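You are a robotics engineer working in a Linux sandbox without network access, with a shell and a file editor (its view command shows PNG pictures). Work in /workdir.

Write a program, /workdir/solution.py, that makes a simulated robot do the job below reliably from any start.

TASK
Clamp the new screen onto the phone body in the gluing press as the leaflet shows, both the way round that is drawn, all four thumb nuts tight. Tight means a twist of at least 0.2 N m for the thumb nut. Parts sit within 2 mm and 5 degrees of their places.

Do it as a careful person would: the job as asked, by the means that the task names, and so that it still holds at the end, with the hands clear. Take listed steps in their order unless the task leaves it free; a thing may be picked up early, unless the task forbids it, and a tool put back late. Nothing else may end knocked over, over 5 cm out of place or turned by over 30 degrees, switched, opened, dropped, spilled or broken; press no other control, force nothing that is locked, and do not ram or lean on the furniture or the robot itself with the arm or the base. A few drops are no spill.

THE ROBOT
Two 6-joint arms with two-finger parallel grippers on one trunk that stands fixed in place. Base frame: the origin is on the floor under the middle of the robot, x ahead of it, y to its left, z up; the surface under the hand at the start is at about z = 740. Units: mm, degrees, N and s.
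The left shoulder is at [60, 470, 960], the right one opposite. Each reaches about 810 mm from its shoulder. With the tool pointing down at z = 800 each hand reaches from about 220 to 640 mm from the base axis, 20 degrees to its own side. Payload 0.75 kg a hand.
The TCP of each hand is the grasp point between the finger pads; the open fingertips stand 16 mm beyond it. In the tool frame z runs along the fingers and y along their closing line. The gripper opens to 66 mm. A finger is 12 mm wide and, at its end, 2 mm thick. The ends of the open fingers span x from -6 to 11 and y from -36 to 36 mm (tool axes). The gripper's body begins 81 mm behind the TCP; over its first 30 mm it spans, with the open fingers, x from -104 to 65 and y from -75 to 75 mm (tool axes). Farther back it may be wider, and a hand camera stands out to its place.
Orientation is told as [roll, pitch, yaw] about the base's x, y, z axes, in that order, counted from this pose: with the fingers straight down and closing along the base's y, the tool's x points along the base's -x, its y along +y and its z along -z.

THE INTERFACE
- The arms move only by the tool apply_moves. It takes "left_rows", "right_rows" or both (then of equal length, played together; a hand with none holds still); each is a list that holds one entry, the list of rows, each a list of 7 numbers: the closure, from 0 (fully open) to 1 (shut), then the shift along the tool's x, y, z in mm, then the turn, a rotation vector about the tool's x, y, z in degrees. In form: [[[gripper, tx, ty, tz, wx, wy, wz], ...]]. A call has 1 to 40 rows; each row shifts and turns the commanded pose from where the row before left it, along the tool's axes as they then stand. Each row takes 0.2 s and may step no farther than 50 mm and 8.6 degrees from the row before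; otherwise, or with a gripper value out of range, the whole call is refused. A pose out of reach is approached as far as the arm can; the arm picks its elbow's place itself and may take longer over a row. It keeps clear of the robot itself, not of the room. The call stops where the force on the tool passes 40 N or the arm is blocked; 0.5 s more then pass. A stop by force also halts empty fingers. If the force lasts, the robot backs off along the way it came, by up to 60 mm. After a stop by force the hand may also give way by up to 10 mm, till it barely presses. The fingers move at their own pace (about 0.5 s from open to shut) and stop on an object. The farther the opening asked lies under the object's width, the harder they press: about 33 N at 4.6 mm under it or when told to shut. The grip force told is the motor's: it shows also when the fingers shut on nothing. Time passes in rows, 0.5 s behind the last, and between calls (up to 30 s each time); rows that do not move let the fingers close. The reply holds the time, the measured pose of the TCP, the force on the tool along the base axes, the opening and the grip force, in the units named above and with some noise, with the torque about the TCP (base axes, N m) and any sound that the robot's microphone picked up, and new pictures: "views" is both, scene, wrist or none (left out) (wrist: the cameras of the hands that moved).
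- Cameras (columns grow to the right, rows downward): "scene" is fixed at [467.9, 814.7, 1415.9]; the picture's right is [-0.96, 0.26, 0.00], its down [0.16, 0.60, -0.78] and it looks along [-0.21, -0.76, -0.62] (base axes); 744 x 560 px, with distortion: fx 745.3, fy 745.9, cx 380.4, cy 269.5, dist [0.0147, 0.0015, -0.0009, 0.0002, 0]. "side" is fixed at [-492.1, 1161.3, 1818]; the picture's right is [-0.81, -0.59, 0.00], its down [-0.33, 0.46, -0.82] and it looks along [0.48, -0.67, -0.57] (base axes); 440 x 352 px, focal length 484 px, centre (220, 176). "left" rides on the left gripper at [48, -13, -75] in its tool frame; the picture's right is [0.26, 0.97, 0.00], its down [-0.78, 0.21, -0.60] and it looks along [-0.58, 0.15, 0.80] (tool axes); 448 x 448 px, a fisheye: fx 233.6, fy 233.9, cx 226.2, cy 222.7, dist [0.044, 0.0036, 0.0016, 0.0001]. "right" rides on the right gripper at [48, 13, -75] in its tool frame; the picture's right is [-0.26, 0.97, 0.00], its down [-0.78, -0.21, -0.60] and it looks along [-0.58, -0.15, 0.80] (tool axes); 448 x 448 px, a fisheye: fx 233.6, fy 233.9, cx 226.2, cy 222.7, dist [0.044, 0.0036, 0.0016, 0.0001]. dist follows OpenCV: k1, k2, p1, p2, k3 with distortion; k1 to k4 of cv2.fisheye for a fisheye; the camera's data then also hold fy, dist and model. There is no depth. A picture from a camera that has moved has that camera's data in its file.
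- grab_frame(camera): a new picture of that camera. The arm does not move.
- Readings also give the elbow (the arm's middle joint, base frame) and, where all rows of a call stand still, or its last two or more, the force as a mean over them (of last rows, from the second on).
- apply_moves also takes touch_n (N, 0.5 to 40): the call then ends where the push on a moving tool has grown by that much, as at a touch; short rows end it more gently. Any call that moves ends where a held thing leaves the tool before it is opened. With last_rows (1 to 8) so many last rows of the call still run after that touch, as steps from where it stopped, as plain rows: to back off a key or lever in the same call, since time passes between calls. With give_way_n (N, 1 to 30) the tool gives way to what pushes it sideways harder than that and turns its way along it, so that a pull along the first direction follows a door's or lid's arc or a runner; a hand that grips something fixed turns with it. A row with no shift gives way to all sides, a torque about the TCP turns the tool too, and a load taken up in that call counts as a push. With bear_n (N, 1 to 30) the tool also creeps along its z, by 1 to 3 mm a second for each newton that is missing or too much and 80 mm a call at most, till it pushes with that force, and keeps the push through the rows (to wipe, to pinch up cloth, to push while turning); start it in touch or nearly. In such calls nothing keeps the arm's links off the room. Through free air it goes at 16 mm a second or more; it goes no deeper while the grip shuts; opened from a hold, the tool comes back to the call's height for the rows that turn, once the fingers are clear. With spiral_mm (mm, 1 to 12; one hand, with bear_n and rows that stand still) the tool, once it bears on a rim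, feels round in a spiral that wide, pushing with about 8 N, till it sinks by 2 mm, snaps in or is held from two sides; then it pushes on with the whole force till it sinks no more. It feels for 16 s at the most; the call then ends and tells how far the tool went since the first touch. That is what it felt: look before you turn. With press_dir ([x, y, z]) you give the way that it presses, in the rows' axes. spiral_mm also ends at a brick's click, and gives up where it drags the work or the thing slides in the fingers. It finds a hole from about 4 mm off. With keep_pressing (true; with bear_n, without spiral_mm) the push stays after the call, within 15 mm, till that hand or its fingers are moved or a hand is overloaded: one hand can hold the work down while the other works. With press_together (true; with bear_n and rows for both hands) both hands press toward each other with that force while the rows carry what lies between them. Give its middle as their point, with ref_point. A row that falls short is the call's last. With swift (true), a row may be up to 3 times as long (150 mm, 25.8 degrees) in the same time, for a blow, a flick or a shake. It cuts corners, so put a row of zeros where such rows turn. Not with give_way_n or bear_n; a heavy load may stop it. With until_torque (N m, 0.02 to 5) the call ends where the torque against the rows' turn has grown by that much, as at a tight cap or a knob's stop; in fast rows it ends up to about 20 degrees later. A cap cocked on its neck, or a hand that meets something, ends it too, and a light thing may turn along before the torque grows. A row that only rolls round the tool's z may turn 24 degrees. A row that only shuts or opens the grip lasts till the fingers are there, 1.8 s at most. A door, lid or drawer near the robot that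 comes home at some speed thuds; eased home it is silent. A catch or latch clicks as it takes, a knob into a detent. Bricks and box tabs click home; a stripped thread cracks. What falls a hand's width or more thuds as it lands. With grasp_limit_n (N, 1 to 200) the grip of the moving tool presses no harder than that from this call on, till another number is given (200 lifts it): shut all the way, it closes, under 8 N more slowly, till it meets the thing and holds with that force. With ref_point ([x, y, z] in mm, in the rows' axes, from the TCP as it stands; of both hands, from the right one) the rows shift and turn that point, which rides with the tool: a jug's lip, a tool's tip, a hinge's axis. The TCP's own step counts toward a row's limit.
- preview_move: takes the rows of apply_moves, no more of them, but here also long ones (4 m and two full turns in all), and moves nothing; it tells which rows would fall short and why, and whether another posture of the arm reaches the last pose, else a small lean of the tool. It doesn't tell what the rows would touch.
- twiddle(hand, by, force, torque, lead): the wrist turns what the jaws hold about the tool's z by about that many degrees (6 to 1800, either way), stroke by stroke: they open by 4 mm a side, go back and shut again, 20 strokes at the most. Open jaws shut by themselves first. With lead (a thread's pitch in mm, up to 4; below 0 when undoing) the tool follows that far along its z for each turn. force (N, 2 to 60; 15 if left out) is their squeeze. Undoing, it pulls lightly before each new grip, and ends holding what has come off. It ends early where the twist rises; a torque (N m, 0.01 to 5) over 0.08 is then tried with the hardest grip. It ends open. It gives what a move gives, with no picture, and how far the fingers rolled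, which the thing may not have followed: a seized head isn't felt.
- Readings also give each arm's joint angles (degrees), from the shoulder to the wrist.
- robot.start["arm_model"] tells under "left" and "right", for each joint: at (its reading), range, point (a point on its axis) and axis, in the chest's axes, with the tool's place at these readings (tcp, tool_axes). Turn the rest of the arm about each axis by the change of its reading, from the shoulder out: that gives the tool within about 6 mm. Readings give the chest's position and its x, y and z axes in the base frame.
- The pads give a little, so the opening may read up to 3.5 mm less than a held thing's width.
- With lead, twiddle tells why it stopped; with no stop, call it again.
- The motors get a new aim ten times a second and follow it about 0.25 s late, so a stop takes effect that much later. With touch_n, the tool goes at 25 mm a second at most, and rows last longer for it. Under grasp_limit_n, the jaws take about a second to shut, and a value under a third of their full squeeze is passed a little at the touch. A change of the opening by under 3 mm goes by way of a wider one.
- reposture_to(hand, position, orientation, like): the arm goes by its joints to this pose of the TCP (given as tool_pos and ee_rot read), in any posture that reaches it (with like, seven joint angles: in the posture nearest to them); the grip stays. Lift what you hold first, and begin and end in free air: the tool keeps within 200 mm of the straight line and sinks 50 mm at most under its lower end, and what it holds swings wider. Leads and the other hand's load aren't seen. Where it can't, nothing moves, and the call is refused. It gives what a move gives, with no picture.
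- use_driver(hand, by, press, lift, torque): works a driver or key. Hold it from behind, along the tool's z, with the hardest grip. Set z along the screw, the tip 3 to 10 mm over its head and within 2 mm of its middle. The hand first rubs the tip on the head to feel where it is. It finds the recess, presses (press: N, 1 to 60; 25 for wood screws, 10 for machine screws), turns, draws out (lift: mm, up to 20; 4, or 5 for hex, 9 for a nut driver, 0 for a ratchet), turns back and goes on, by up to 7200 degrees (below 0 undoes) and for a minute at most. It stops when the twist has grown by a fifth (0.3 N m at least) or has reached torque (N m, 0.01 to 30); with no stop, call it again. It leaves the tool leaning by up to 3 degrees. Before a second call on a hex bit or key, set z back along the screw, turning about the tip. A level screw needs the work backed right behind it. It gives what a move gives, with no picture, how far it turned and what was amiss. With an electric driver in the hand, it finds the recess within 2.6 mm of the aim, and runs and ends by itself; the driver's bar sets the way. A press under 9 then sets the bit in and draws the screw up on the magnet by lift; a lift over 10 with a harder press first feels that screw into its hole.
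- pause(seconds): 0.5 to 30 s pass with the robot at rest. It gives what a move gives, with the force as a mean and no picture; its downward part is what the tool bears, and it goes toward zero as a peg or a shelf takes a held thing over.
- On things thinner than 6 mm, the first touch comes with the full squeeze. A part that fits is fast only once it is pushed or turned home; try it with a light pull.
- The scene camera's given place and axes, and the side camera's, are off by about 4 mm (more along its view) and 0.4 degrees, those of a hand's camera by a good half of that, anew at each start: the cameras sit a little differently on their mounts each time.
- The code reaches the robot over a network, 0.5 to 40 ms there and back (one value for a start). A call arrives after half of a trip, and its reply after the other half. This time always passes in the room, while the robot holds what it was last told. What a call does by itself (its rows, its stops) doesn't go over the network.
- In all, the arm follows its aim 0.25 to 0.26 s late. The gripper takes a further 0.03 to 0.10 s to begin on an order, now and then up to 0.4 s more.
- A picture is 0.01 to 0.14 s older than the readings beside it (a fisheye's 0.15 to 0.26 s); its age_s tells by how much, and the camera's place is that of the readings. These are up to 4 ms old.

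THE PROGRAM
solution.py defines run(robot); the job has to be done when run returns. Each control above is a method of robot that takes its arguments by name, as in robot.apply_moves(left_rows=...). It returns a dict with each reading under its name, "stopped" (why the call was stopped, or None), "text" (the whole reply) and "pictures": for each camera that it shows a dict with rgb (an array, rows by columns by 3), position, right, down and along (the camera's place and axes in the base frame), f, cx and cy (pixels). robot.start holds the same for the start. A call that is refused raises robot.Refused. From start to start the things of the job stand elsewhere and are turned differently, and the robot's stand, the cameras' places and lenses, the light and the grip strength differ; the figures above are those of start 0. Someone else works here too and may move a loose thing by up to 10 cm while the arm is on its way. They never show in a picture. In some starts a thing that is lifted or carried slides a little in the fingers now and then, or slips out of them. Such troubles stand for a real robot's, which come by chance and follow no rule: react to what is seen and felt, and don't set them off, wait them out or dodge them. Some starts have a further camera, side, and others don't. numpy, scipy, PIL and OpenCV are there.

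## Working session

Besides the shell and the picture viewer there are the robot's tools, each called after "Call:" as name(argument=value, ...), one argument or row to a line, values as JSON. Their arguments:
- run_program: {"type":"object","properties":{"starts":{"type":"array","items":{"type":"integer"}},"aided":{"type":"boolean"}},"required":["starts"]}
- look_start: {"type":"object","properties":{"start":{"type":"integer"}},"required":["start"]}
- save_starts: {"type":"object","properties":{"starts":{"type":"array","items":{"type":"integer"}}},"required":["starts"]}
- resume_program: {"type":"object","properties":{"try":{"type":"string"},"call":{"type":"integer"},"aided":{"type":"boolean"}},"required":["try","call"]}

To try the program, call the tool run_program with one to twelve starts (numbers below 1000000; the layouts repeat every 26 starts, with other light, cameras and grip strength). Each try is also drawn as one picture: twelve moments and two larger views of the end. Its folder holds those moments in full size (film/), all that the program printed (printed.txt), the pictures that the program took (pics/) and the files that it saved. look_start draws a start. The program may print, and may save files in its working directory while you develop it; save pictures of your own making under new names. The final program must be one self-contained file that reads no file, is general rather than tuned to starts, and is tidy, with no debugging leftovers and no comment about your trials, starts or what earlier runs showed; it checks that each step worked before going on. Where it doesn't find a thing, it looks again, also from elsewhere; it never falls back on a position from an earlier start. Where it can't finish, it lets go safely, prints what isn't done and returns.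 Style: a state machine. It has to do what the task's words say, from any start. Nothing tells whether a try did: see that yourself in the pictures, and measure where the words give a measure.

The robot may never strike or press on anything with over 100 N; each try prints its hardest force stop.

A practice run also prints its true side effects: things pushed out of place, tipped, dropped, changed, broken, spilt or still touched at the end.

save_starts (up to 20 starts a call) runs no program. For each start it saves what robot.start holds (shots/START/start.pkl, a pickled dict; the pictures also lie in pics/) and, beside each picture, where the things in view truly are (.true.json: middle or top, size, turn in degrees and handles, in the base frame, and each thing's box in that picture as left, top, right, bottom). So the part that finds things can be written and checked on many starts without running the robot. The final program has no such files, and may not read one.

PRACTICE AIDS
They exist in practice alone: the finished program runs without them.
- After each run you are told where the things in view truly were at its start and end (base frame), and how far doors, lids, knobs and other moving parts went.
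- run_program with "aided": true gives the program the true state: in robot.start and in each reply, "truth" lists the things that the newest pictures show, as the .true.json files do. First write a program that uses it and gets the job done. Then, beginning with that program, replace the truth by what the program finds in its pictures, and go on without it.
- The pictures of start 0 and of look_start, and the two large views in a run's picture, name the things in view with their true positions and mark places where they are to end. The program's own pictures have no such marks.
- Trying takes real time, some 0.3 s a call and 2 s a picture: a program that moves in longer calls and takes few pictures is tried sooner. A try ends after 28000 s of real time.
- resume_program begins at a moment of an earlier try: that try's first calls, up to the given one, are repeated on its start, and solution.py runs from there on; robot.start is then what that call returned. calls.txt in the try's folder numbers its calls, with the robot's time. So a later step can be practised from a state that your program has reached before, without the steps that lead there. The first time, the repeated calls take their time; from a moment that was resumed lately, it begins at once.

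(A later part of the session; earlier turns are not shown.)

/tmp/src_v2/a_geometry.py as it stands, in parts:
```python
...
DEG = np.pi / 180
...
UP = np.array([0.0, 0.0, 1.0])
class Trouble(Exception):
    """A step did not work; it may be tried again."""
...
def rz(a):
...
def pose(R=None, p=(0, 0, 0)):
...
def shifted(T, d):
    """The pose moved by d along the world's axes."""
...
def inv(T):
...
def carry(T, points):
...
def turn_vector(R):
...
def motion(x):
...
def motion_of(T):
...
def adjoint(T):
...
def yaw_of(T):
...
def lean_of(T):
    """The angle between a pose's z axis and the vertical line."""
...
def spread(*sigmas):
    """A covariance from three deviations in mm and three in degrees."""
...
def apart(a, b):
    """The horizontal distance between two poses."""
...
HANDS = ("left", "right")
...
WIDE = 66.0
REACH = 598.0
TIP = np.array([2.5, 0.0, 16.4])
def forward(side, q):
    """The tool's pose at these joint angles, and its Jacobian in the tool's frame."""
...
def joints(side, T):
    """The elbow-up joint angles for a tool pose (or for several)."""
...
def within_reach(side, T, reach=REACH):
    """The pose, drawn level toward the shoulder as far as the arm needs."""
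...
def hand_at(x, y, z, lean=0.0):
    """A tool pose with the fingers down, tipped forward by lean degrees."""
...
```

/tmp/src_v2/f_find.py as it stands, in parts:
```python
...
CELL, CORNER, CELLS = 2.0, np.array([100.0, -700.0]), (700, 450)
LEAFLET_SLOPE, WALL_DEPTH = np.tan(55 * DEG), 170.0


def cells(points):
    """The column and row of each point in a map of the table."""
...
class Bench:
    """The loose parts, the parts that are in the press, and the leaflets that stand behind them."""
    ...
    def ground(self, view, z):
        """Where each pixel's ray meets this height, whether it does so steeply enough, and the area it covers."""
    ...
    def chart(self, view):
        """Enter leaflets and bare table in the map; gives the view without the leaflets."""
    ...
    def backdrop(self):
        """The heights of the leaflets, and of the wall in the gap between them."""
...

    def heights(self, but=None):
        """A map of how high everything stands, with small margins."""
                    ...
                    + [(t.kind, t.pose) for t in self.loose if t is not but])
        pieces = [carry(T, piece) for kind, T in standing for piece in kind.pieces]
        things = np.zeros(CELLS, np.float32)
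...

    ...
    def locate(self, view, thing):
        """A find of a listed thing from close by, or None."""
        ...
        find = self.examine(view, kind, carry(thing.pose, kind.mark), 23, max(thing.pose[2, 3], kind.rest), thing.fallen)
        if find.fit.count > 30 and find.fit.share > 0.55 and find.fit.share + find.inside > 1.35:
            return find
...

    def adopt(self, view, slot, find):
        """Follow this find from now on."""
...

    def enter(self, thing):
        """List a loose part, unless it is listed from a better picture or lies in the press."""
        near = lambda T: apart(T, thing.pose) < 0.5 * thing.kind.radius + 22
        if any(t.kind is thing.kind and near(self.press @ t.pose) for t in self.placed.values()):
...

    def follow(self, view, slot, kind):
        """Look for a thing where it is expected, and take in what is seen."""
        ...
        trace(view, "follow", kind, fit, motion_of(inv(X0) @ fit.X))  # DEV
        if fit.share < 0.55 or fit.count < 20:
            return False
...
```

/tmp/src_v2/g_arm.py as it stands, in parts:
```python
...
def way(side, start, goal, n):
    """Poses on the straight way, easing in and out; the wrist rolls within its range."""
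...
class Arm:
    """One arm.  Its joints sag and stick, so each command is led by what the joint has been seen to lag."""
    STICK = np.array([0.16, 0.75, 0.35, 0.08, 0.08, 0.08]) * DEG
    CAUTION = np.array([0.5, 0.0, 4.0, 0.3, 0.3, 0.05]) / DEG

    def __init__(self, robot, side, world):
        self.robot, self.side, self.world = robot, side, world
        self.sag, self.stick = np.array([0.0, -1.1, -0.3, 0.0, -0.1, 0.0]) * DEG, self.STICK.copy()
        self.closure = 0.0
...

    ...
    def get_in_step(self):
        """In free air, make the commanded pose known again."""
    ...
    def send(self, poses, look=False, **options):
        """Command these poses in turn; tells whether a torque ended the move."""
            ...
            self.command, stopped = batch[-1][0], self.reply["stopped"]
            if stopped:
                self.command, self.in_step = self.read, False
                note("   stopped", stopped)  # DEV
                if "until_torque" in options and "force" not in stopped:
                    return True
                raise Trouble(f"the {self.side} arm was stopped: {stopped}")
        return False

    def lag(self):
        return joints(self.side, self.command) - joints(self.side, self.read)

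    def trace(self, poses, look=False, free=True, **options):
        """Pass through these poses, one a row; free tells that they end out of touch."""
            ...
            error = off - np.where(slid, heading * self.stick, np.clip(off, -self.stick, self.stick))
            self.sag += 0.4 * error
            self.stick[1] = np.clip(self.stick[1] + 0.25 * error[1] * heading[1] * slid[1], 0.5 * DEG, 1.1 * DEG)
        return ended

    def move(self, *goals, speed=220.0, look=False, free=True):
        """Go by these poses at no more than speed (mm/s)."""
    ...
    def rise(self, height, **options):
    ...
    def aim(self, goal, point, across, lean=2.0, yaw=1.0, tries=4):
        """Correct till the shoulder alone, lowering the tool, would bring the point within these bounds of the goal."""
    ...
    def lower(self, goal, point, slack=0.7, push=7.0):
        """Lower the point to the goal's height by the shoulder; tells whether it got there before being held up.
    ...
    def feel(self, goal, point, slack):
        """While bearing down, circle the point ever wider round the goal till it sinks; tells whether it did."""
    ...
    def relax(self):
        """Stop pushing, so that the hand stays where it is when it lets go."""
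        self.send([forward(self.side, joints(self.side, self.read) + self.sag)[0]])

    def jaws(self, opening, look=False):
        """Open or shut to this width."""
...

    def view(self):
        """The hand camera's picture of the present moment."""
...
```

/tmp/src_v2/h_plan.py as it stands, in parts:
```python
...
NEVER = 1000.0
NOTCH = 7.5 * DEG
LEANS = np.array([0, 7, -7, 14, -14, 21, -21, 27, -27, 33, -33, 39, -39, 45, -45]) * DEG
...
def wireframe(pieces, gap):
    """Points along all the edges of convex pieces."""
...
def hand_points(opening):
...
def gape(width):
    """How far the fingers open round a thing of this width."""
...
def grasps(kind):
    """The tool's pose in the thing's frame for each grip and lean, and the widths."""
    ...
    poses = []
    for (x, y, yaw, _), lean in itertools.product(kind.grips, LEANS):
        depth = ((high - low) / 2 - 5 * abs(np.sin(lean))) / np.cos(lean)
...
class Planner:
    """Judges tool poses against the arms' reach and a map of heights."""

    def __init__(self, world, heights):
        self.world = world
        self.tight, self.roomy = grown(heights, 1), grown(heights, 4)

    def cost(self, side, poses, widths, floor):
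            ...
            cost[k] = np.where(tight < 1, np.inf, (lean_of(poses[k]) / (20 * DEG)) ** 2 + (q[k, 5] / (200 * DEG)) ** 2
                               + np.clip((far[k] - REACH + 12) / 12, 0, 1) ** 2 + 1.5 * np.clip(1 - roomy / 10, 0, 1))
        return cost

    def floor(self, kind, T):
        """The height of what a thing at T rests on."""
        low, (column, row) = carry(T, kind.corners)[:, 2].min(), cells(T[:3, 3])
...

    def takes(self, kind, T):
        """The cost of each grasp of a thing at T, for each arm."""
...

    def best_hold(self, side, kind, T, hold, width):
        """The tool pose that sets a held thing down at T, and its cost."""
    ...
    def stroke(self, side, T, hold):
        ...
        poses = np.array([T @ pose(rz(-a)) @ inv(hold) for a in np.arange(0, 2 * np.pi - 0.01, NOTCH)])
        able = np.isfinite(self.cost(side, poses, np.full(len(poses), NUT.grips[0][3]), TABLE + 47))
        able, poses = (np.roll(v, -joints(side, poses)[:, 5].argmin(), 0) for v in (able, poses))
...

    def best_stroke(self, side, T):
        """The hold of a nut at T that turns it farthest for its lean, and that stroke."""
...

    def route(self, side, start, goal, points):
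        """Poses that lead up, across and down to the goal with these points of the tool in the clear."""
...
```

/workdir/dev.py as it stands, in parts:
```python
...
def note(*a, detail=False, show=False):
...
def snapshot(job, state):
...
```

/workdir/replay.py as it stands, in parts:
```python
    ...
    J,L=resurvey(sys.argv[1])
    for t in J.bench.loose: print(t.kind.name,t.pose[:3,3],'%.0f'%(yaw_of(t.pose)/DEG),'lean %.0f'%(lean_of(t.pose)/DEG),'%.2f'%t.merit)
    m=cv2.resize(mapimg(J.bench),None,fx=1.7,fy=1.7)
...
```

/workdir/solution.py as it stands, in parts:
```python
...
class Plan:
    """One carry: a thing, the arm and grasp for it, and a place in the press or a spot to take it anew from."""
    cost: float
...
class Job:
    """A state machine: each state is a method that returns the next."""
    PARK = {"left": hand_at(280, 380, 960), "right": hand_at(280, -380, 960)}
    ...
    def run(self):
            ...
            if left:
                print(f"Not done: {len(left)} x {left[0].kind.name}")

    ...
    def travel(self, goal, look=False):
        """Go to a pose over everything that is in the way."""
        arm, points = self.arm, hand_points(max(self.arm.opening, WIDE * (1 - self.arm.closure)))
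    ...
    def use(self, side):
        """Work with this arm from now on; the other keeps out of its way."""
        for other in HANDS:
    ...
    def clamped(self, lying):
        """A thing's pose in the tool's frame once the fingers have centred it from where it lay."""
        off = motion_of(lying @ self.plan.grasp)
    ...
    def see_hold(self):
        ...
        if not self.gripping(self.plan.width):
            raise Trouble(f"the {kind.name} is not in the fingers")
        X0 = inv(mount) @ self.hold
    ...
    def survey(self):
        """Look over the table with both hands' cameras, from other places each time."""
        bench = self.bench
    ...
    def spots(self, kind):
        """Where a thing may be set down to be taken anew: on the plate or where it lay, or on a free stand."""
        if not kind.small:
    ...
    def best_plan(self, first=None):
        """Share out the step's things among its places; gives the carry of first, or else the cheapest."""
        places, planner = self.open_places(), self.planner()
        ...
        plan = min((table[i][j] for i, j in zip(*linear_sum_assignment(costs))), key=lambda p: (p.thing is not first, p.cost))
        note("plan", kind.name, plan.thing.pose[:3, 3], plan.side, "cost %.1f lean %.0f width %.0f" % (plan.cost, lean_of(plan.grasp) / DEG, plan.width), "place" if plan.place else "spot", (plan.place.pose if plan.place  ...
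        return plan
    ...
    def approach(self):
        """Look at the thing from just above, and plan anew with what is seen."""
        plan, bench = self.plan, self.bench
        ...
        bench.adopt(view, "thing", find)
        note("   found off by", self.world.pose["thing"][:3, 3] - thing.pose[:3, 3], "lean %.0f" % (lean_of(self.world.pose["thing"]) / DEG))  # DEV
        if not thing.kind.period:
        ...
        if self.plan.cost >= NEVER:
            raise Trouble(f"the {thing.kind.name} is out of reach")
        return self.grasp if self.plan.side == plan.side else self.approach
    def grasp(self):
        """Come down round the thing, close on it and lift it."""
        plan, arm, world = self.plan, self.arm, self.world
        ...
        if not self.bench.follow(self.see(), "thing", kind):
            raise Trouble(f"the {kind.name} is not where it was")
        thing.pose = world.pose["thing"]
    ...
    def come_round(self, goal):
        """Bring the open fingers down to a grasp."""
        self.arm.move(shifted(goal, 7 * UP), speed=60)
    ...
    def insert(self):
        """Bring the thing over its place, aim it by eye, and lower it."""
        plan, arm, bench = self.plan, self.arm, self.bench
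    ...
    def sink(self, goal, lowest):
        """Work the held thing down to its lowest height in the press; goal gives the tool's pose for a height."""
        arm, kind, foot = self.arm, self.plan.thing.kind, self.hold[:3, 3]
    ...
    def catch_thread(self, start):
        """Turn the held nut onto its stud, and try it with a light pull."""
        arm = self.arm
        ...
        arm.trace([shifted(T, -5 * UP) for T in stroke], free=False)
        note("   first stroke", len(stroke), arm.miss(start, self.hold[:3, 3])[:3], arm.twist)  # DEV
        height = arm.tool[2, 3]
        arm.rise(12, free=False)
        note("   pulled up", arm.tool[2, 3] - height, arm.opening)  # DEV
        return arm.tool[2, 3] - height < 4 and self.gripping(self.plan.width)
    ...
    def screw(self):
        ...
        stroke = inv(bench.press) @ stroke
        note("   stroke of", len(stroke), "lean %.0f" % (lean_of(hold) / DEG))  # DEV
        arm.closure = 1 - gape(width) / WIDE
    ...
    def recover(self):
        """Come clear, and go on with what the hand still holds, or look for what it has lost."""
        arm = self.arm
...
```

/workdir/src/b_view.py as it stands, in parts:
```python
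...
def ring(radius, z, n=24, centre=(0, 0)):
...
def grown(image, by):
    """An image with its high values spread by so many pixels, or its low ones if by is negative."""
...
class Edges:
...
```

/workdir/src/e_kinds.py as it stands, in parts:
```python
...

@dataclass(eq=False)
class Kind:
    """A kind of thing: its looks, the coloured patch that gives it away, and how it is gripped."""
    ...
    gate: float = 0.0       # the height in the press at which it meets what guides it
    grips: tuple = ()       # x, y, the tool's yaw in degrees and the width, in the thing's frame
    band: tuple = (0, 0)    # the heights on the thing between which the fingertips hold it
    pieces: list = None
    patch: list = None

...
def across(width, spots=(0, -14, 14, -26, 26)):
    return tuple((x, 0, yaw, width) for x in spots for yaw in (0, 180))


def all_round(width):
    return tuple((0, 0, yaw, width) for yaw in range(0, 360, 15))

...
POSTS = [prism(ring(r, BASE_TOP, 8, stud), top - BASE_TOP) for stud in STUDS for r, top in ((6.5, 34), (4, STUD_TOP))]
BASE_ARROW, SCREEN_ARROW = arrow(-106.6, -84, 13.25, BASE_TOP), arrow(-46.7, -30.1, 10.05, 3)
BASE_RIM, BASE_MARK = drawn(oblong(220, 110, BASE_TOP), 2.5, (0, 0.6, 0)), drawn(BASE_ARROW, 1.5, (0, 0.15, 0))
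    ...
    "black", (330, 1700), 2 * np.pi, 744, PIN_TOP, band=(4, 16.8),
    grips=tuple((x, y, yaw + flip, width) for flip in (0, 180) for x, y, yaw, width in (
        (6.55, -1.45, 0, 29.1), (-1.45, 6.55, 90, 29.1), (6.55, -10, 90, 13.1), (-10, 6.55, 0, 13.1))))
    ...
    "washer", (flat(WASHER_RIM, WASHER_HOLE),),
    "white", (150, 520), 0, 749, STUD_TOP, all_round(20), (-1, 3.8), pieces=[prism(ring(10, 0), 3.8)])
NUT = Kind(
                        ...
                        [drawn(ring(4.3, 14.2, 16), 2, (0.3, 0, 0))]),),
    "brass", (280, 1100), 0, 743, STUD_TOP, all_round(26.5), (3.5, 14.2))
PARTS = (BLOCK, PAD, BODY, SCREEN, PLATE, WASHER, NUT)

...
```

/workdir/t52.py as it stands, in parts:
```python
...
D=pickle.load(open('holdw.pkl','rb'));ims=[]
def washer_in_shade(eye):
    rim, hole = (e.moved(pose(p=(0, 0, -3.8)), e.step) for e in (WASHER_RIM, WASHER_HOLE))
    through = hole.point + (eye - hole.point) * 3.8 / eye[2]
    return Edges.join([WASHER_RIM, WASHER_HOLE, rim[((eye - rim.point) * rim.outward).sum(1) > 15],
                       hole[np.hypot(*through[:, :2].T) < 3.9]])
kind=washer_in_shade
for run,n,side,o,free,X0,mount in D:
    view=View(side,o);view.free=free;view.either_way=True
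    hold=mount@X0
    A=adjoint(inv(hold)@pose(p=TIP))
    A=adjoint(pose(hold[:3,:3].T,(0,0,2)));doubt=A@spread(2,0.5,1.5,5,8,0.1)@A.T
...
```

View /workdir/v/s.png

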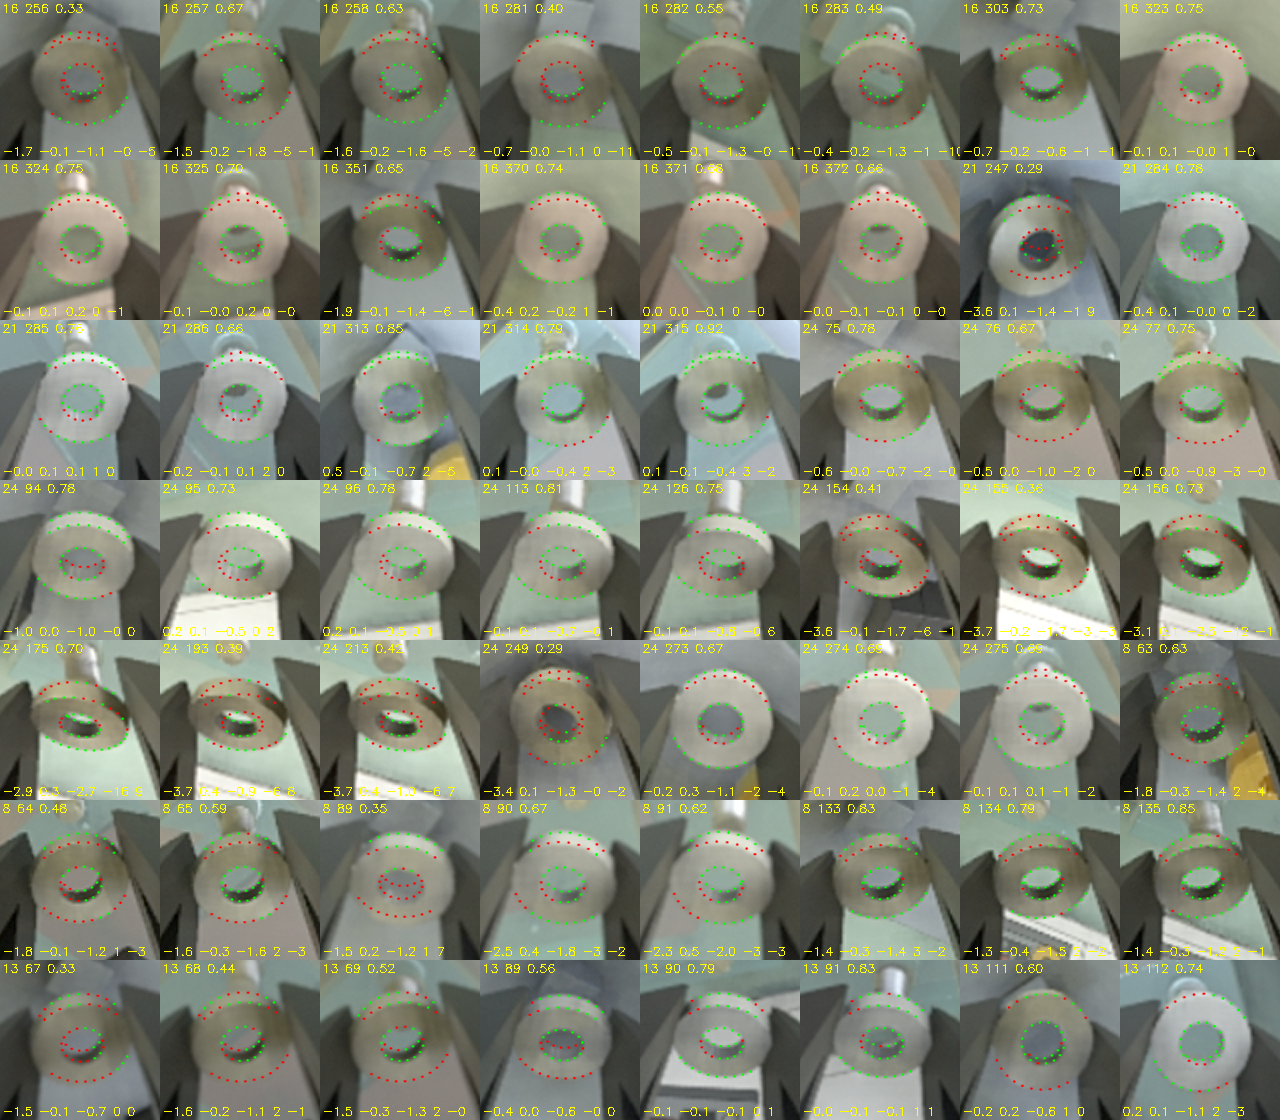

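```bash
cd /workdir && python - <<'E'
def sub(f,a,b):
    s=open(f).read();assert s.count(a)==1,(f,a,s.count(a));open(f,'w').write(s.replace(a,b))
def between(f,a,b,new):
    s=open(f).read();i=s.index(a);j=s.index(b,i) if b else len(s);open(f,'w').write(s[:i]+new+s[j:])
# ---- kinds
f='src/e_kinds.py'
sub(f,"grips: tuple = ()       # x, y, the tool's yaw in degrees and the width, in the thing's frame","grips: tuple = ()       # x, y and the tool's yaw (degrees) in the thing's frame, the width, and a cost")
sub(f,"    pieces: list = None\n","    squeeze: float = 200.0  # the hardest that the fingers may press it (N)\n    pieces: list = None\n")
sub(f,"return tuple((x, 0, yaw, width) for x in spots for yaw in (0, 180))","return tuple((x, 0, yaw, width, abs(x) / 7) for x in spots for yaw in (0, 180))")
sub(f,'''def all_round(width):
    return tuple((0, 0, yaw, width) for yaw in range(0, 360, 15))''','''def all_round(width, diagonal=0):
    """Grips of a round thing; the diagonal ones cost more if it rests on a square post."""
    return tuple((0, 0, yaw, width, diagonal * (20 < yaw % 90 < 70)) for yaw in range(0, 360, 15))''')
sub(f,"grips=tuple((x, y, yaw + flip, width) for","grips=tuple((x, y, yaw + flip, width, 0) for")
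sub(f,"all_round(20), (-1, 3.8), pieces","all_round(20, 3), (-1.5, 3.8), 14, pieces")
sub(f,'''PARTS = (BLOCK''','''PITCH = 1.25
PARTS = (BLOCK''')
sub(f,'''@dataclass(eq=False)
class Thing:''','''def washer_in_shade(eye):
    """All of a washer's edges that show; between the fingers it may be lighter or darker than its ground."""
    rim, hole = (edges.moved(pose(p=(0, 0, -3.8)), 0) for edges in (WASHER_RIM, WASHER_HOLE))
    sight = hole.point + (eye - hole.point) * 3.8 / eye[2]
    return Edges.join([WASHER_RIM, WASHER_HOLE, rim[((eye - rim.point) * rim.outward).sum(1) > 15],
                       hole[np.hypot(*sight[:, :2].T) < 3.9]]).moved(np.eye(4), (0.35, 0.45, 0.2))


@dataclass(eq=False)
class Thing:''')
# ---- find
f='src/f_find.py'
sub(f,"LEAFLET_SLOPE, WALL_DEPTH = np.tan(55 * DEG), 170.0\n","LEAFLET_SLOPE, WALL_DEPTH = np.tan(55 * DEG), 170.0\nSTAND_FRONT, STAND_TOP = 195.0, 825.0\n")
between(f,"    def heights(self","        pieces = [carry",'''    def heights(self, but=()):
        """A map of how high everything stands, with small margins; but lists loose things and places to leave out."""
        heights = grown(self.backdrop(), 3)
        heights[:, :cells(np.array([STAND_FRONT, 0]))[0]] = STAND_TOP
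        standing = ([(PRESS, self.press)] + [(t.kind, self.press @ t.pose) for place, t in self.placed.items() if place not in but]
                    + [(t.kind, t.pose) for t in self.loose if t not in but])
''')
sub(f,"find.fit.count > 30 and find.fit.share > 0.55 and find.fit.share + find.inside > 1.35:","find.fit.count > 30 and find.fit.share > 0.55 and (find.fit.share + find.inside > 1.35 or find.fit.share > 0.8):")
between(f,"    def enter(self","        near = lambda",'''    def gather(self, view, kinds, raised=(0,)):
        """List the things that the view shows, if they rest on something; tells whether any was new."""
        known = len(self.loose)
        heights = self.heights(but=[thing for thing in self.loose if thing.kind in kinds])
        for kind, by in itertools.product(kinds, raised):
            for find in self.find(view, kind, by):
                (column, row), r = cells(find.thing.pose[:3, 3]), int(kind.radius / CELL)
                around = heights[max(row - r, 0):row + r, max(column - r, 0):column + r]
                if heights[row, column] - 8 < find.thing.pose[2, 3] < (around.max() + 20 if by else np.inf):
                    self.enter(find.thing)
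        return len(self.loose) > known

    def enter(self, thing):
        """List a loose part, unless it is listed from a better picture or lies in the press."""
''')
sub(f,"if fit.share < 0.55 or fit.count < 20:","if fit.share < (0.38 if fit.count > 90 and slot == \"press\" else 0.55) or fit.count < 20:")
# ---- arm
f='src/g_arm.py'
sub(f,'''            if stopped:
                self.command, self.in_step = self.read, False
                note("   stopped", stopped)  # DEV
                if "until_torque" in options and "force" not in stopped:
                    return True
                raise Trouble(f"the {self.side} arm was stopped: {stopped}")
''','''            if stopped or "out of reach" in self.reply["text"]:
                self.command, self.in_step = self.resting(), False
                note("   stopped", stopped or [l for l in self.reply["text"].split("\\n") if "out of reach" in l])  # DEV
                if stopped and "torque grew" in stopped:
                    return True
                raise Trouble(f"the {self.side} arm was stopped: {stopped or 'out of reach'}")
''')
sub(f,'''    def lag(self):''','''    def resting(self):
        """The command under which the arm stays where it is."""
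        return forward(self.side, joints(self.side, self.read) + self.sag)[0]

    def lag(self):''')
sub(f,"            self.sag += 0.4 * error\n","            error = np.clip(error, -DEG, DEG)\n            self.sag = np.clip(self.sag + 0.4 * error, self.SAG - 2 * DEG, self.SAG + 2 * DEG)\n")
sub(f,"self.sag, self.stick = np.array([0.0, -1.1, -0.3, 0.0, -0.1, 0.0]) * DEG, self.STICK.copy()","self.sag, self.stick = self.SAG, self.STICK.copy()")
sub(f,"    STICK = np.array(","    SAG = np.array([0.0, -1.1, -0.3, 0.0, -0.1, 0.0]) * DEG\n    STICK = np.array(")
sub(f,"self.send([forward(self.side, joints(self.side, self.read) + self.sag)[0]])","self.send([self.resting()])")
between(f,"    def jaws(self","    def view(self",'''    def jaws(self, opening, squeeze=200.0):
        """Open or shut to this width, pressing no harder than squeeze (N)."""
        self.closure = float(np.clip(1 - opening / WIDE, 0, 1))
        self.send([self.command], grasp_limit_n=squeeze)

''')
# ---- planner
f='src/h_plan.py'
sub(f,"for (x, y, yaw, _), lean in","for (x, y, yaw, *_), lean in")
sub(f,'''    """Judges tool poses against the arms' reach and a map of heights."""

    def __init__(self, world, heights):
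        self.world = world
''','''    """Judges tool poses against the arms' reach, a map of heights, and the poses where an arm came to grief."""

    def __init__(self, world, heights, mishaps):
        self.world, self.mishaps = world, mishaps
''')
sub(f,'''1.5 * np.clip(1 - roomy / 10, 0, 1))
        return cost
''','''1.5 * np.clip(1 - roomy / 10, 0, 1))
        for T in self.mishaps[side]:
            cost += 2 * ((np.hypot(*(poses[:, :2, 3] - T[:2, 3]).T) < 25) & (np.abs(poses[:, :3, :3] - T[:3, :3]).max((1, 2)) < 0.35))
        return cost + np.clip((q[:, 2] - 128 * DEG) / (5 * DEG), 0, None)
''')
between(f,"    def takes(self","    def best_hold",'''    def reaches(self, kind, T):
        """The cost of the tool's pose in each grasp of a thing at T, for each arm."""
        poses, widths = grasps(kind)
        return np.array([self.cost(side, T @ poses, widths, self.floor(kind, T)) for side in HANDS])

    def takes(self, kind, T):
        """The cost of each grasp for picking up a thing at T."""
        return self.reaches(kind, T) + np.repeat([grip[4] for grip in kind.grips], len(LEANS))

    def puts(self, kind, T):
        """The cost of each grasp for setting a thing down at T, turned as suits best."""
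        if kind.period:
            return np.min([self.reaches(kind, T @ A) for A in kind.alike()], axis=0)
        costs = self.reaches(kind, T).reshape(2, -1, len(LEANS))
        cramped = 8 / np.maximum(np.isfinite(costs).sum(1), 1) * (kind is NUT)
        return np.tile(costs.min(1) + cramped, len(kind.grips))

''')
between(f,"    def best_stroke","    def route",'''    def best_stroke(self, T, at_work):
        """The arm and hold that turn a nut at T farthest for their lean, and that stroke; the arm at work is preferred."""
        holds = [inv(grasp) for grasp in grasps(NUT)[0][:len(LEANS)]]
        return max(((side, hold, self.stroke(side, T, hold)) for side in HANDS for hold in holds),
                   key=lambda way: (len(way[2]) - 1) * (1.2 if way[0] == at_work else 1) / (1 + (lean_of(way[1]) / (25 * DEG)) ** 2))

''')
E
cat > src/i_job.py <<'E'


# ---------------------------------------------------------------- the job

@dataclass
class Plan:
    """One carry: a thing, the arm and grasp for it, and a place in the press or a spot to take it anew from."""
    cost: float
    thing: Thing
    side: str
    grasp: np.ndarray
    width: float
    place: Thing = None
    spot: np.ndarray = None


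class Job:
    """A state machine: each state is a method that returns the next."""
    PARK = {"left": hand_at(280, 380, 960), "right": hand_at(280, -380, 960)}
    RELAY_COST = 6.0
    PATIENCE = 12                   # setbacks in a row before giving up
    SNUG, TIGHT, AIMED = 0.1, 0.25, 0.35    # twists of a nut (N m): run down, tight with a margin, and aimed for

    def __init__(self, robot):
        self.world = World()
        self.bench = Bench(self.world)
        self.arms = {side: Arm(robot, side, self.world) for side in HANDS}
        self.arm = self.plan = self.hold = self.lost = self.nut = None
        self.parked, self.mishaps, self.shelves = set(), {side: [] for side in HANDS}, []
        self.snug, self.tight, self.tightenings = [], [], 0
        self.press_known, self.surveys, self.setbacks = False, 0, 0

    def run(self):
        state = self.begin
        while state:
            snapshot(self, state)  # DEV
            try:
                state = state()
            except Trouble as trouble:
                note("TROUBLE", trouble, show=True)  # DEV
                self.setbacks += 1
                state = self.recover if self.setbacks < self.PATIENCE + 4 else None
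        for step in STEPS:
            left = [place for place in step if place not in (self.tight if place.kind is NUT else self.bench.placed)]
            if left:
                print(f"Not done: {len(left)} x {left[0].kind.name}")

    # ------------------------------------------------------------ helpers

    def open_places(self):
        return next((left for step in STEPS for left in [[p for p in step if p not in self.bench.placed]] if left), [])

    def planner(self, *but):
        return Planner(self.world, self.bench.heights(but), self.mishaps)

    def travel(self, goal, look=False):
        """Go to a pose over everything that is in the way."""
        arm, points = self.arm, hand_points(max(self.arm.opening, WIDE * (1 - self.arm.closure)))
        if self.hold is not None:
            points = np.vstack([points, carry(self.hold, wireframe(self.plan.thing.kind.pieces, 10))])
        self.parked.discard(arm.side)
        arm.move(*self.planner().route(arm.side, arm.tool, within_reach(arm.side, goal, REACH + 3), points), look=look)
        arm.get_in_step()

    def use(self, side):
        """Work with this arm from now on; the other keeps out of its way."""
        for other in HANDS:
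            if other != side and other not in self.parked:
                self.arm = self.arms[other]
                self.arm.closure = 0.0
                self.travel(self.PARK[other])
                self.parked.add(other)
        self.arm = self.arms.get(side, self.arm)

    def see(self):
        return self.bench.see(self.arm.view())

    def see_press(self, view, placing=None):
        """Take in where the press stands; placing is a place whose part was just put in."""
        bench = self.bench
        if self.press_known:
            placed = list(bench.placed.values())
            if placing and placing.kind is PLATE:
                placed.append(placing)
            glass = next((t.pose for t in placed if t.kind is PLATE), None)
            if self.hold is not None and self.plan.thing.kind is PLATE:
                glass = inv(bench.press) @ self.arm.tool @ self.hold
            if bench.follow(view, "press", assembly(placed, glass)):
                return True
        found = bench.find(view, PRESS)
        if found and found[0].fit.share > 0.7 and found[0].fit.count > 110:
            bench.adopt(view, "press", found[0])
            self.press_known = True
            return True
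        return False

    def gripping(self, width):
        return abs(self.arm.opening - width + 1) < 4.5

    def clamped(self, lying):
        """A thing's pose in the tool's frame once the fingers have centred it from where it lay."""
        off = motion_of(lying @ self.plan.grasp)
        return motion(off * (1, 0, 1, 0.5, 1, 0)) @ inv(self.plan.grasp)

    def see_hold(self):
        """Take in how the thing sits in the fingers, where it may have slid; gives the view without it."""
        view = self.see()
        kind, back = self.plan.thing.kind, inv(self.world.mount[self.arm.side])
        if not self.gripping(self.plan.width):
            raise Trouble(f"the {kind.name} is not in the fingers")
        view.either_way = kind is WASHER
        model, roll = (washer_in_shade, 12) if kind is WASHER else (kind, 1)
        X0, A = back @ self.hold, adjoint(inv(self.hold) @ pose(p=TIP))
        swung = lambda a, b: X0 @ motion(A @ (0, 0, 0, a * DEG, b * DEG, 0))
        fit = view.fit(model, X0, A @ spread(2, 0.5, 1.5, roll / 2, 3, 0.7) @ A.T,
                       view.search(model, [X0], lattice(4.5, 1.5, (-3, 0, 3))), (4, 3, 2, 2))
        if fit.share < 0.7:
            pitches = np.arange(-18, 19, 6 if kind.small else 2)
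            starts = [swung(a, b) for a in ((0, -roll, roll) if kind is WASHER else (0,)) for b in pitches]
            slid = view.fit(model, X0, A @ spread(5, 0.5, 3, roll / 2, 10, 0.7) @ A.T,
                            view.search(model, starts, lattice(7.5, 1.5, (-3, 0, 3))), (4, 3, 2, 2))
            fit = slid if slid.share > fit.share + 0.1 else fit
        trace(view, "hold", kind, fit, motion_of(inv(X0) @ fit.X))  # DEV
        if fit.share > 0.45:
            self.hold = inv(back) @ fit.X
        view.either_way = False
        return view.without(back @ self.hold, kind.patch if kind is PLATE else kind.pieces)

    # ------------------------------------------------------------ finding and choosing

    def begin(self):
        for side, arm in self.arms.items():
            self.bench.calibrated[side] = self.world.calibrate(arm.view())
            arm.get_in_step()
        return self.survey

    def survey(self):
        """Look over the table with both hands' cameras, from other places each time."""
        bench = self.bench
        self.surveys += 1
        if self.surveys > 3:
            return self.finish
        dx, dy = ((0, 0), (30, 50), (-30, -50))[self.surveys - 1]
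        bench.loose = []
        for side, stands in (("left", ((-70, 0, 12), (-130, 190, 5), (-50, 190, 15))),
                             ("right", ((-70, -70, 15), (-140, -220, 5), (-30, -270, 20)))):
            self.use(side)
            self.arm.closure = 0.0
            for x, y, lean in stands:
                x0, y0 = bench.press[:2, 3] if self.press_known else (480, 60)
                self.travel(hand_at(x0 + x + dx, y0 + y + dy, 915, lean), look=True)
                view = self.see()
                self.see_press(view)
                bench.gather(bench.chart(view), PARTS)
        wanted = [place.kind for step in STEPS for place in step if place not in bench.placed]
        ranked = sorted(bench.loose, key=lambda thing: -thing.merit)
        bench.loose = [thing for kind in PARTS for thing in [t for t in ranked if t.kind is kind][:wanted.count(kind)]]
        note("loose", [(t.kind.name[-5:], t.pose[:3, 3].round().tolist(), round(float(t.merit), 1)) for t in bench.loose])  # DEV
        return self.choose if self.press_known else self.survey

    def spots(self, kind):
        """Where a thing may be set down to be taken anew: on the plate or where it lay, or on a free stand."""
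        if not kind.small:
            return [T @ A for shelf, T in self.shelves if shelf is PAD and kind is not PLATE for A in PAD.alike()]
        beds = [t.pose @ pose(p=(0, 0, 8)) for t in self.bench.loose if t.kind is PLATE]
        beds += [T for shelf, T in self.shelves if shelf is PLATE]
        turns = np.arange(12 if kind.period else 1) * 30 * DEG
        spots = [T @ pose(rz(a), (x, 0, 0)) for T in beds[:1] for x in (-72, 72) for a in turns]
        return [T for T in spots if all(apart(T, t.pose) > 45 for t in self.bench.loose if t.kind.small)]

    def best_plan(self, first=None):
        """Share out the step's things among its places; gives the carry of first, or else the cheapest."""
        places, planner = self.open_places(), self.planner()
        kind = places[0].kind
        poses, widths = grasps(kind)
        things = [thing for thing in self.bench.loose if thing.kind is kind]
        takes = [self.planner(thing).takes(kind, thing.pose) for thing in things]
        puts = [2 * planner.puts(kind, self.bench.press @ place.pose) for place in places]
        spots = [(T, planner.puts(kind, T) + self.RELAY_COST, planner.takes(kind, T)) for T in self.spots(kind)]

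        def carry_of(i, j):
            ways = [(takes[i] + puts[j], places[j], None)]
            ways += [(takes[i] + down + (up + puts[j]).min(), None, T) for T, down, up in spots]
            costs, place, spot = min(ways, key=lambda way: way[0].min())
            arm, k = np.unravel_index(costs.argmin(), costs.shape)
            return Plan(min(costs.min(), NEVER), things[i], HANDS[arm], poses[k], widths[k], place, spot)

        table = [[carry_of(i, j) for j in range(len(places))] for i in range(len(things))]
        costs = [[plan.cost - 2 * NEVER * (plan.thing is first) for plan in row] for row in table]
        plan = min((table[i][j] for i, j in zip(*linear_sum_assignment(costs))), key=lambda p: (p.thing is not first, p.cost))
        note("plan", kind.name, plan.thing.pose[:3, 3], plan.side, "cost %.1f lean %.0f width %.0f" % (plan.cost, lean_of(plan.grasp) / DEG, plan.width), "place" if plan.place else "spot", (plan.place.pose if plan.place else plan.spot)[:2, 3])  # DEV
        return plan

    def choose(self):
        """Pick what comes next: a nut to run down, a part to fetch, or a nut to tighten, crosswise."""
        if self.setbacks >= self.PATIENCE:
            return self.finish
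        places, nuts = self.open_places(), [STEPS[-1][k] for k in (0, 2, 1, 3)]
        self.nut = next((nut for nut in nuts if nut in self.bench.placed and nut not in self.snug), None)
        if self.nut:
            return self.screw
        if not places:
            self.nut = next((nut for nut in np.roll(nuts, -self.tightenings) if nut not in self.tight), None)
            return self.tighten if self.nut else self.finish
        if not any(thing.kind is places[0].kind for thing in self.bench.loose):
            return self.survey
        self.plan = self.best_plan()
        return self.approach if self.plan.cost < NEVER else self.survey

    # ------------------------------------------------------------ carrying a part

    def approach(self):
        """Look at the thing from just above, and plan anew with what is seen."""
        plan, bench = self.plan, self.bench
        thing = plan.thing
        self.use(plan.side)
        self.arm.closure = 0.0
        self.travel(shifted(thing.pose @ plan.grasp, 50 * UP), look=True)
        view = self.see()
        find = bench.locate(view, thing)
        if not find:
            bench.loose.remove(thing)
            self.lost = thing
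            return self.seek
        bench.adopt(view, "thing", find)
        note("   found off by", self.world.pose["thing"][:3, 3] - thing.pose[:3, 3], "lean %.0f" % (lean_of(self.world.pose["thing"]) / DEG))  # DEV
        if not thing.kind.period:
            self.world.respin("thing", yaw_of(thing.pose) - yaw_of(self.world.pose["thing"]))
        thing.pose = self.world.pose["thing"]
        self.plan = self.best_plan(thing)
        if self.plan.cost >= NEVER:
            raise Trouble(f"the {thing.kind.name} is out of reach")
        if self.plan.side == plan.side:
            return self.grasp
        self.mishaps[plan.side].append(thing.pose @ plan.grasp)
        return self.approach

    def grasp(self):
        """Come down round the thing, close on it and lift it."""
        plan, arm, world = self.plan, self.arm, self.world
        thing, kind = plan.thing, plan.thing.kind
        goal = lambda: world.pose["thing"] @ plan.grasp
        arm.closure = 1 - gape(plan.width) / WIDE
        above = shifted(goal(), (kind.band[1] - kind.band[0] + 12) * UP)
        if np.linalg.norm(turn_vector(above[:3, :3].T @ arm.tool[:3, :3])) > 20 * DEG:
            self.travel(above, look=True)
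        else:
            arm.move(above, look=True)
        if not self.bench.follow(self.see(), "thing", kind):
            raise Trouble(f"the {kind.name} is not where it was")
        thing.pose = world.pose["thing"]
        self.come_round(goal())
        lying, height = inv(arm.tool) @ thing.pose, arm.tool[2, 3]
        arm.jaws(0, kind.squeeze)
        note("   gripped", arm.opening, motion_of(plan.grasp @ lying) / [1, 1, 1, DEG, DEG, DEG])  # DEV
        if not self.gripping(plan.width):
            raise Trouble(f"the fingers missed the {kind.name}")
        self.hold = self.clamped(lying)
        self.bench.loose.remove(thing)
        arm.rise(28, look=True)
        if arm.tool[2, 3] < height + 8:
            self.hold = None
            raise Trouble(f"the {kind.name} does not come up")
        self.see_hold()
        if not kind.small and not thing.fallen:
            self.shelves.append((kind, thing.pose))
        return self.insert if plan.place else self.lay_down

    def come_round(self, goal):
        """Bring the open fingers down to a grasp."""
        self.arm.move(shifted(goal, 7 * UP), speed=60)
        self.arm.aim(goal, TIP, across=1.4, lean=2.0, yaw=2.0)
        self.arm.lower(goal, TIP, push=5)

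    def lay_down(self):
        """Set the thing on its spot, or else back where it lay, to be taken anew."""
        plan, arm = self.plan, self.arm
        kind, spot = plan.thing.kind, plan.thing.pose if plan.spot is None else plan.spot
        goal, cost = self.planner().best_hold(arm.side, kind, spot, self.hold, plan.width)
        if cost >= NEVER:
            goal = plan.thing.pose @ plan.grasp
        foot = self.hold[:3, 3]
        self.travel(shifted(goal, 22 * UP))
        arm.move(shifted(goal, 7 * UP), speed=60)
        arm.aim(goal, foot, across=2.5, lean=2.5, yaw=4)
        arm.lower(shifted(goal, -8 * UP), foot, push=5)
        note("   laid at", arm.miss(goal, foot))  # DEV
        T = arm.tool @ self.hold
        thing = Thing(kind, pose(rz(yaw_of(T) * (kind.period > 0)), T[:3, 3]))
        self.let_go(plan.width)
        self.bench.loose.append(thing)
        if self.setbacks >= self.PATIENCE:
            return self.finish
        self.plan = self.best_plan(thing)
        return self.approach if self.plan.cost < NEVER else self.choose

    def let_go(self, width, look=False):
        arm = self.arm
        arm.relax()
        self.hold = None
        arm.jaws(gape(width))
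        arm.rise(35, look=look)

    def insert(self):
        """Bring the thing over its place, aim it by eye, and lower it."""
        plan, arm, bench = self.plan, self.arm, self.bench
        kind, planner, place = plan.thing.kind, self.planner(), bench.press @ plan.place.pose
        tool, cost = planner.best_hold(arm.side, kind, shifted(place, 3 * UP), self.hold, plan.width)
        if kind is NUT:
            tool = next(iter(planner.stroke(arm.side, shifted(place, 3 * UP), self.hold)), tool)
        if cost >= NEVER:
            self.setbacks += 1
            return self.lay_down
        seat = shifted(inv(bench.press) @ tool @ self.hold, -3 * UP)
        goal = lambda z: shifted(bench.press @ seat @ inv(self.hold), (z - seat[2, 3]) * UP)
        self.travel(goal(kind.gate + 25), look=True)
        if not self.see_press(self.see_hold()):
            return self.seek_press
        for _ in range(3):
            arm.move(within_reach(arm.side, goal(kind.gate + 8), REACH + 3), speed=60, look=True)
            self.see_press(self.see_hold())
            lowest = kind.gate if kind is NUT else seat[2, 3] + max(0, 0.7 - carry(inv(self.hold), TIP)[2])
            if self.sink(goal, lowest) and (kind is not NUT or self.catch_thread(goal(lowest))):
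                note("   seated", arm.miss(goal(seat[2, 3]), self.hold[:3, 3]))  # DEV
                self.let_go(plan.width, look=True)
                return self.check
            note("   not in", arm.miss(goal(kind.gate), self.hold[:3, 3]))  # DEV
            arm.move(within_reach(arm.side, goal(kind.gate + 18), REACH + 3), speed=60)
        self.setbacks += 1
        return self.insert if self.setbacks % 2 and self.setbacks < self.PATIENCE else self.lay_down

    def sink(self, goal, lowest):
        """Work the held thing down to its lowest height in the press; goal gives the tool's pose for a height."""
        arm, kind, foot = self.arm, self.plan.thing.kind, self.hold[:3, 3]
        lean, yaw = (2.0, 2.0) if kind.small else (1.2, 0.6)
        coax = lambda T, slack: arm.lower(T, foot, slack) or (arm.feel(T, foot, slack) and arm.lower(T, foot, slack))
        arm.aim(goal(kind.gate), foot, across=1.0, lean=lean, yaw=yaw)
        if kind is NUT or kind.gate - lowest < 1.5:
            missed = arm.lower(goal(lowest - 4), foot) and kind is NUT
            centred = not missed and arm.aim(goal(lowest), foot, across=0.9, lean=2 * lean, yaw=1.5 * yaw, tries=6)
            return centred or (not missed and np.hypot(*arm.miss(goal(lowest), foot)[:2]) < 1.4)
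        if not coax(goal(max(kind.gate - 4, lowest)), 1.0):
            return False
        if kind.gate - lowest > 10:
            arm.move(goal(lowest + 3), speed=30, free=False)
        arm.lower(goal(lowest - 2), foot, push=5)
        return kind is WASHER or arm.miss(goal(lowest), foot)[2] > -1.8 or coax(goal(lowest), 1.8)

    def catch_thread(self, start):
        """Turn the held nut onto its stud, and try it with a light pull."""
        arm = self.arm
        stroke = self.planner().stroke(arm.side, start @ self.hold, self.hold)
        arm.trace([shifted(T, -5 * UP) for T in stroke], free=False)
        note("   first stroke", len(stroke), arm.miss(start, self.hold[:3, 3])[:3], arm.twist)  # DEV
        height = arm.tool[2, 3]
        arm.rise(12, free=False)
        note("   pulled up", arm.tool[2, 3] - height, arm.opening)  # DEV
        return arm.tool[2, 3] - height < 4 and self.gripping(self.plan.width)

    def seating(self, place, heights):
        """How far a part lies from its place (shift and turn), or None if the present picture does not show it there."""
        kind, view = place.kind, self.see()
        self.see_press(view, place)
        press = self.world.expect(view, "press")[0]
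        X0 = press @ place.pose
        view = view.without(press, POSTS if kind not in (WASHER, NUT) else STUD_ENDS * (kind is WASHER), 1)
        play = 2 if kind.period else 0.8
        fit = view.fit(kind, X0, spread(play, play, 4, 1.5, 1.5, 3 if kind.period else 0.01),
                       view.search(kind, [X0], lattice(1.5 * play, play * 0.75, heights)), (4, 3, 2, 2))
        trace(view, "check", kind, fit, motion_of(inv(X0) @ fit.X))  # DEV
        if fit.share < 0.5 or fit.count < 18:
            return None
        off, level = motion_of(inv(X0) @ fit.X), [0, 1, 5]
        if abs(off[2]) < 2.5 and not kind.small:
            off[level] = np.linalg.solve(fit.info[np.ix_(level, level)] + np.eye(3), (fit.info @ off)[level])
        return off

    def accept(self, place, off):
        """Count a part as placed if it lies no farther than this from its place; tells whether it does."""
        unguided = place.kind is PAD and place.pose[2, 3] > BASE_TOP
        if (off is None or np.hypot(*off[:2]) > (1.6 if unguided else 2.5) or np.linalg.norm(off[3:]) > 4 * DEG
                or off[2] > {NUT: 11, WASHER: 4, BLOCK: 3.5}.get(place.kind, 2.5)):
            return False
        self.bench.placed[place] = Thing(place.kind, place.pose @ motion(off * (1, 1, 0, 0, 0, 1) * unguided))
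        self.setbacks = self.surveys = 0
        return True

    def check(self):
        """See that the thing sits in its place, from elsewhere too if need be."""
        place, arm = self.plan.place, self.arm
        for aside in ((0, 0), (-20, 15), (10, -30)):
            if any(aside):
                arm.closure = 0.0
                self.travel(shifted(arm.tool @ pose(p=(*aside, 0)), 10 * UP), look=True)
            if self.accept(place, self.seating(place, (4, 7, 10) if place.kind is NUT else (0, 3, 6, 9))):
                return self.choose
        self.lost = Thing(place.kind, self.bench.press @ place.pose)
        return self.seek

    # ------------------------------------------------------------ the nuts

    def straddle(self):
        """Bring the open fingers round the nut; gives its hold, its stroke in the press's frame, and its height."""
        bench = self.bench
        side, hold, stroke = self.planner(self.nut).best_stroke(bench.press @ self.nut.pose, self.arm.side)
        note("   stroke of", len(stroke), side, "lean %.0f" % (lean_of(hold) / DEG), self.nut.pose[:2, 3])  # DEV
        if len(stroke) < 3:
            raise Trouble("the thumb nut is out of reach")
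        stroke = inv(bench.press) @ stroke
        self.use(side)
        self.arm.closure = 1 - gape(NUT_WIDTH) / WIDE
        self.travel(shifted(bench.press @ stroke[0], 32 * UP), look=True)
        off = self.seating(self.nut, (0, 3, 6, 9))
        height = max(off[2], 0) if off is not None else 0 if self.nut in self.snug else 4
        self.come_round(shifted(bench.press @ stroke[0], height * UP))
        return hold, stroke, height

    def grip_nut(self, squeeze):
        self.arm.jaws(0, squeeze)
        if not self.gripping(NUT_WIDTH):
            raise Trouble("the fingers missed the thumb nut")

    def screw(self):
        """Run the nut down its stud with a light grip, stroke by stroke, till it is snug."""
        hold, stroke, height = self.straddle()
        arm, arc = self.arm, (len(stroke) - 1) * NOTCH
        fast = stroke[::-3 if lean_of(hold) < 5 * DEG else -2][::-1]
        at = lambda poses: [shifted(self.bench.press @ T, height * UP) for T in poses]
        for k in range(int(11 * 2 * np.pi / arc) + 1):
            self.grip_nut(12)
            note("   grip", arm.opening, arm.miss(at(stroke)[0], TIP))  # DEV
            if arm.trace(at(fast), free=False, swift=True, until_torque=self.SNUG) or arm.twist > self.SNUG:
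                break
            note("   turned", arm.twist, arm.lag() / DEG, arm.miss(at(stroke)[-1], TIP)[:3])  # DEV
            height = max(height - PITCH * arc / (2 * np.pi), 0)
            arm.relax()
            arm.jaws(gape(NUT_WIDTH))
            look = (k + 1) % round(4 * np.pi / arc) == 0
            arm.trace(at(fast)[::-1] + at(stroke[:1]), free=False, swift=True, look=look)
            if look:
                off = self.seating(self.nut, (height - 1.5, height + 1.5))
                height = height if off is None else max(off[2], 0)
            miss = arm.miss(at(stroke)[0], TIP)
            note("   back", height, miss)  # DEV
            if miss[2] > 4:
                self.come_round(at(stroke)[0])
            elif np.hypot(*miss[:2]) > 3 or miss[2] < -2.5:
                arm.aim(at(stroke)[0], TIP, across=2, lean=2.5, yaw=4)
                arm.lower(at(stroke)[0], TIP, slack=1.5, push=5)
        else:
            raise Trouble("the thumb nut does not come to its seat")
        note("   snug", arm.twist, joints(arm.side, arm.read)[5] / DEG)  # DEV
        self.let_go(NUT_WIDTH, look=True)
        off = self.seating(self.nut, (0, 3, 6))
        arm.get_in_step()
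        if (height if off is None else off[2]) > 3.5:
            raise Trouble("the thumb nut stuck above its seat")
        self.snug.append(self.nut)
        return self.choose

    def tighten(self):
        """Turn the nut on in small steps with the hardest grip.  If it gives way, the others are tried again."""
        hold, stroke, _ = self.straddle()
        arm, turned, slack, firm = self.arm, 0.0, 0.0, 0
        self.grip_nut(NUT.squeeze)
        while firm < 4 and arm.twist < self.AIMED and turned < min((len(stroke) - 1) * NOTCH, 120 * DEG):
            step = np.clip((self.AIMED + 0.05 - arm.twist) / 0.12, 1, 4) * DEG
            arm.send([arm.command @ hold @ pose(rz(-step)) @ inv(hold)])
            note("   tighten %.1f" % (turned / DEG), arm.twist, arm.lag() / DEG, joints(arm.side, arm.read)[5] / DEG, arm.opening)  # DEV
            turned, firm = turned + step, firm + (arm.twist > self.TIGHT)
            slack = slack if firm else turned
        tight = firm >= 4 or arm.twist >= self.AIMED
        self.let_go(NUT_WIDTH)
        if not tight:
            self.setbacks += 0.5
            if not firm and arm.twist < self.SNUG:
                self.snug.remove(self.nut)
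            return self.choose
        self.tightenings += 1
        self.tight = [self.nut] if slack > 12 * DEG and self.tightenings < 12 else self.tight + [self.nut]
        self.setbacks = 0
        return self.choose

    # ------------------------------------------------------------ when something went wrong

    def seek(self):
        """Look for a thing that fell, was moved or lies askew, round where it last was."""
        bench, lost = self.bench, self.lost
        self.setbacks += 1
        self.arm.closure = 0.0
        for dx, dy in ((-90, 0), (-50, 60), (-110, -70)):
            self.travel(hand_at(max(lost.pose[0, 3] + dx, 230), lost.pose[1, 3] + dy, 885), look=True)
            view = self.see()
            self.see_press(view)
            if bench.gather(view, [lost.kind], (0, 1, 16, 32, 48)):
                break
        for thing, place in itertools.product(list(bench.loose), self.open_places()):
            if thing.kind is place.kind and apart(thing.pose, bench.press @ place.pose) < 12:
                note("   in place?", place.pose[:2, 3])  # DEV
                if self.accept(place, self.seating(place, (4, 7, 10) if place.kind is NUT else (0, 3, 6, 9))):
                    bench.loose.remove(thing)
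        return self.choose

    def seek_press(self):
        """With a part in hand, look for the press from higher up; it may have been moved."""
        self.setbacks += 1
        x, y = self.bench.press[:2, 3]
        for dx, dy in ((-110, 0), (-110, 70), (-110, -70)):
            self.travel(hand_at(x + dx, y + dy, 915, 5), look=True)
            if self.see_press(self.see_hold()):
                return self.insert if self.setbacks < self.PATIENCE else self.lay_down
        return self.lay_down

    def recover(self):
        """Come clear, and go on with what the hand still holds, or look for what it has lost."""
        arm = self.arm
        self.mishaps[arm.side].append(arm.tool)
        if self.hold is not None:
            kind = self.plan.thing.kind
            self.lost = Thing(kind, arm.tool @ self.hold)
            arm.jaws(0, kind.squeeze)
            if self.gripping(self.plan.width) and self.setbacks < self.PATIENCE + 2:
                arm.rise(30)
                arm.get_in_step()
                return self.insert if self.plan.place and self.setbacks < self.PATIENCE else self.lay_down
        lost, self.hold = self.hold is not None, None
        arm.jaws(max(arm.opening + 13, WIDE * (1 - arm.closure)))
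        arm.rise(40)
        arm.get_in_step()
        return self.seek if lost else self.choose

    def finish(self):
        """Take both hands clear."""
        self.use(None)


def run(robot):
    Job(robot).run()
E
python - <<'E'
def sub(f,a,b):
    s=open(f).read();assert s.count(a)==1,(f,a,s.count(a));open(f,'w').write(s.replace(a,b))
f='/workdir/src/e_kinds.py'
sub(f,"PITCH = 1.25\n","")
sub(f,"BASE_ARROW, SCREEN_ARROW =","STUD_ENDS = [prism(ring(4, 46, 8, stud), STUD_TOP - 46) for stud in STUDS]\nNUT_WIDTH, PITCH = 26.5, 1.25\nBASE_ARROW, SCREEN_ARROW =")
sub(f,"all_round(26.5)","all_round(NUT_WIDTH)")
sub('/workdir/src/h_plan.py',"NUT.grips[0][3]","NUT_WIDTH")
sub('/workdir/src/i_job.py',"if kind is NUT or kind.gate - lowest < 1.5:","if kind.gate - lowest < 5 and kind is not WASHER:")
sub('/workdir/src/i_job.py','''        tight = firm >= 4 or arm.twist >= self.AIMED
        self.let_go(NUT_WIDTH)
        if not tight:
            self.setbacks += 0.5
            if not firm and arm.twist < self.SNUG:
''','''        twist = arm.twist
        self.let_go(NUT_WIDTH)
        if firm < 4 and twist < self.AIMED:
            self.setbacks += 0.5
            if twist < self.SNUG:
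''')
E
./build.sh; sed -n 1,3p /dev/null
```

```text
(no output)
```

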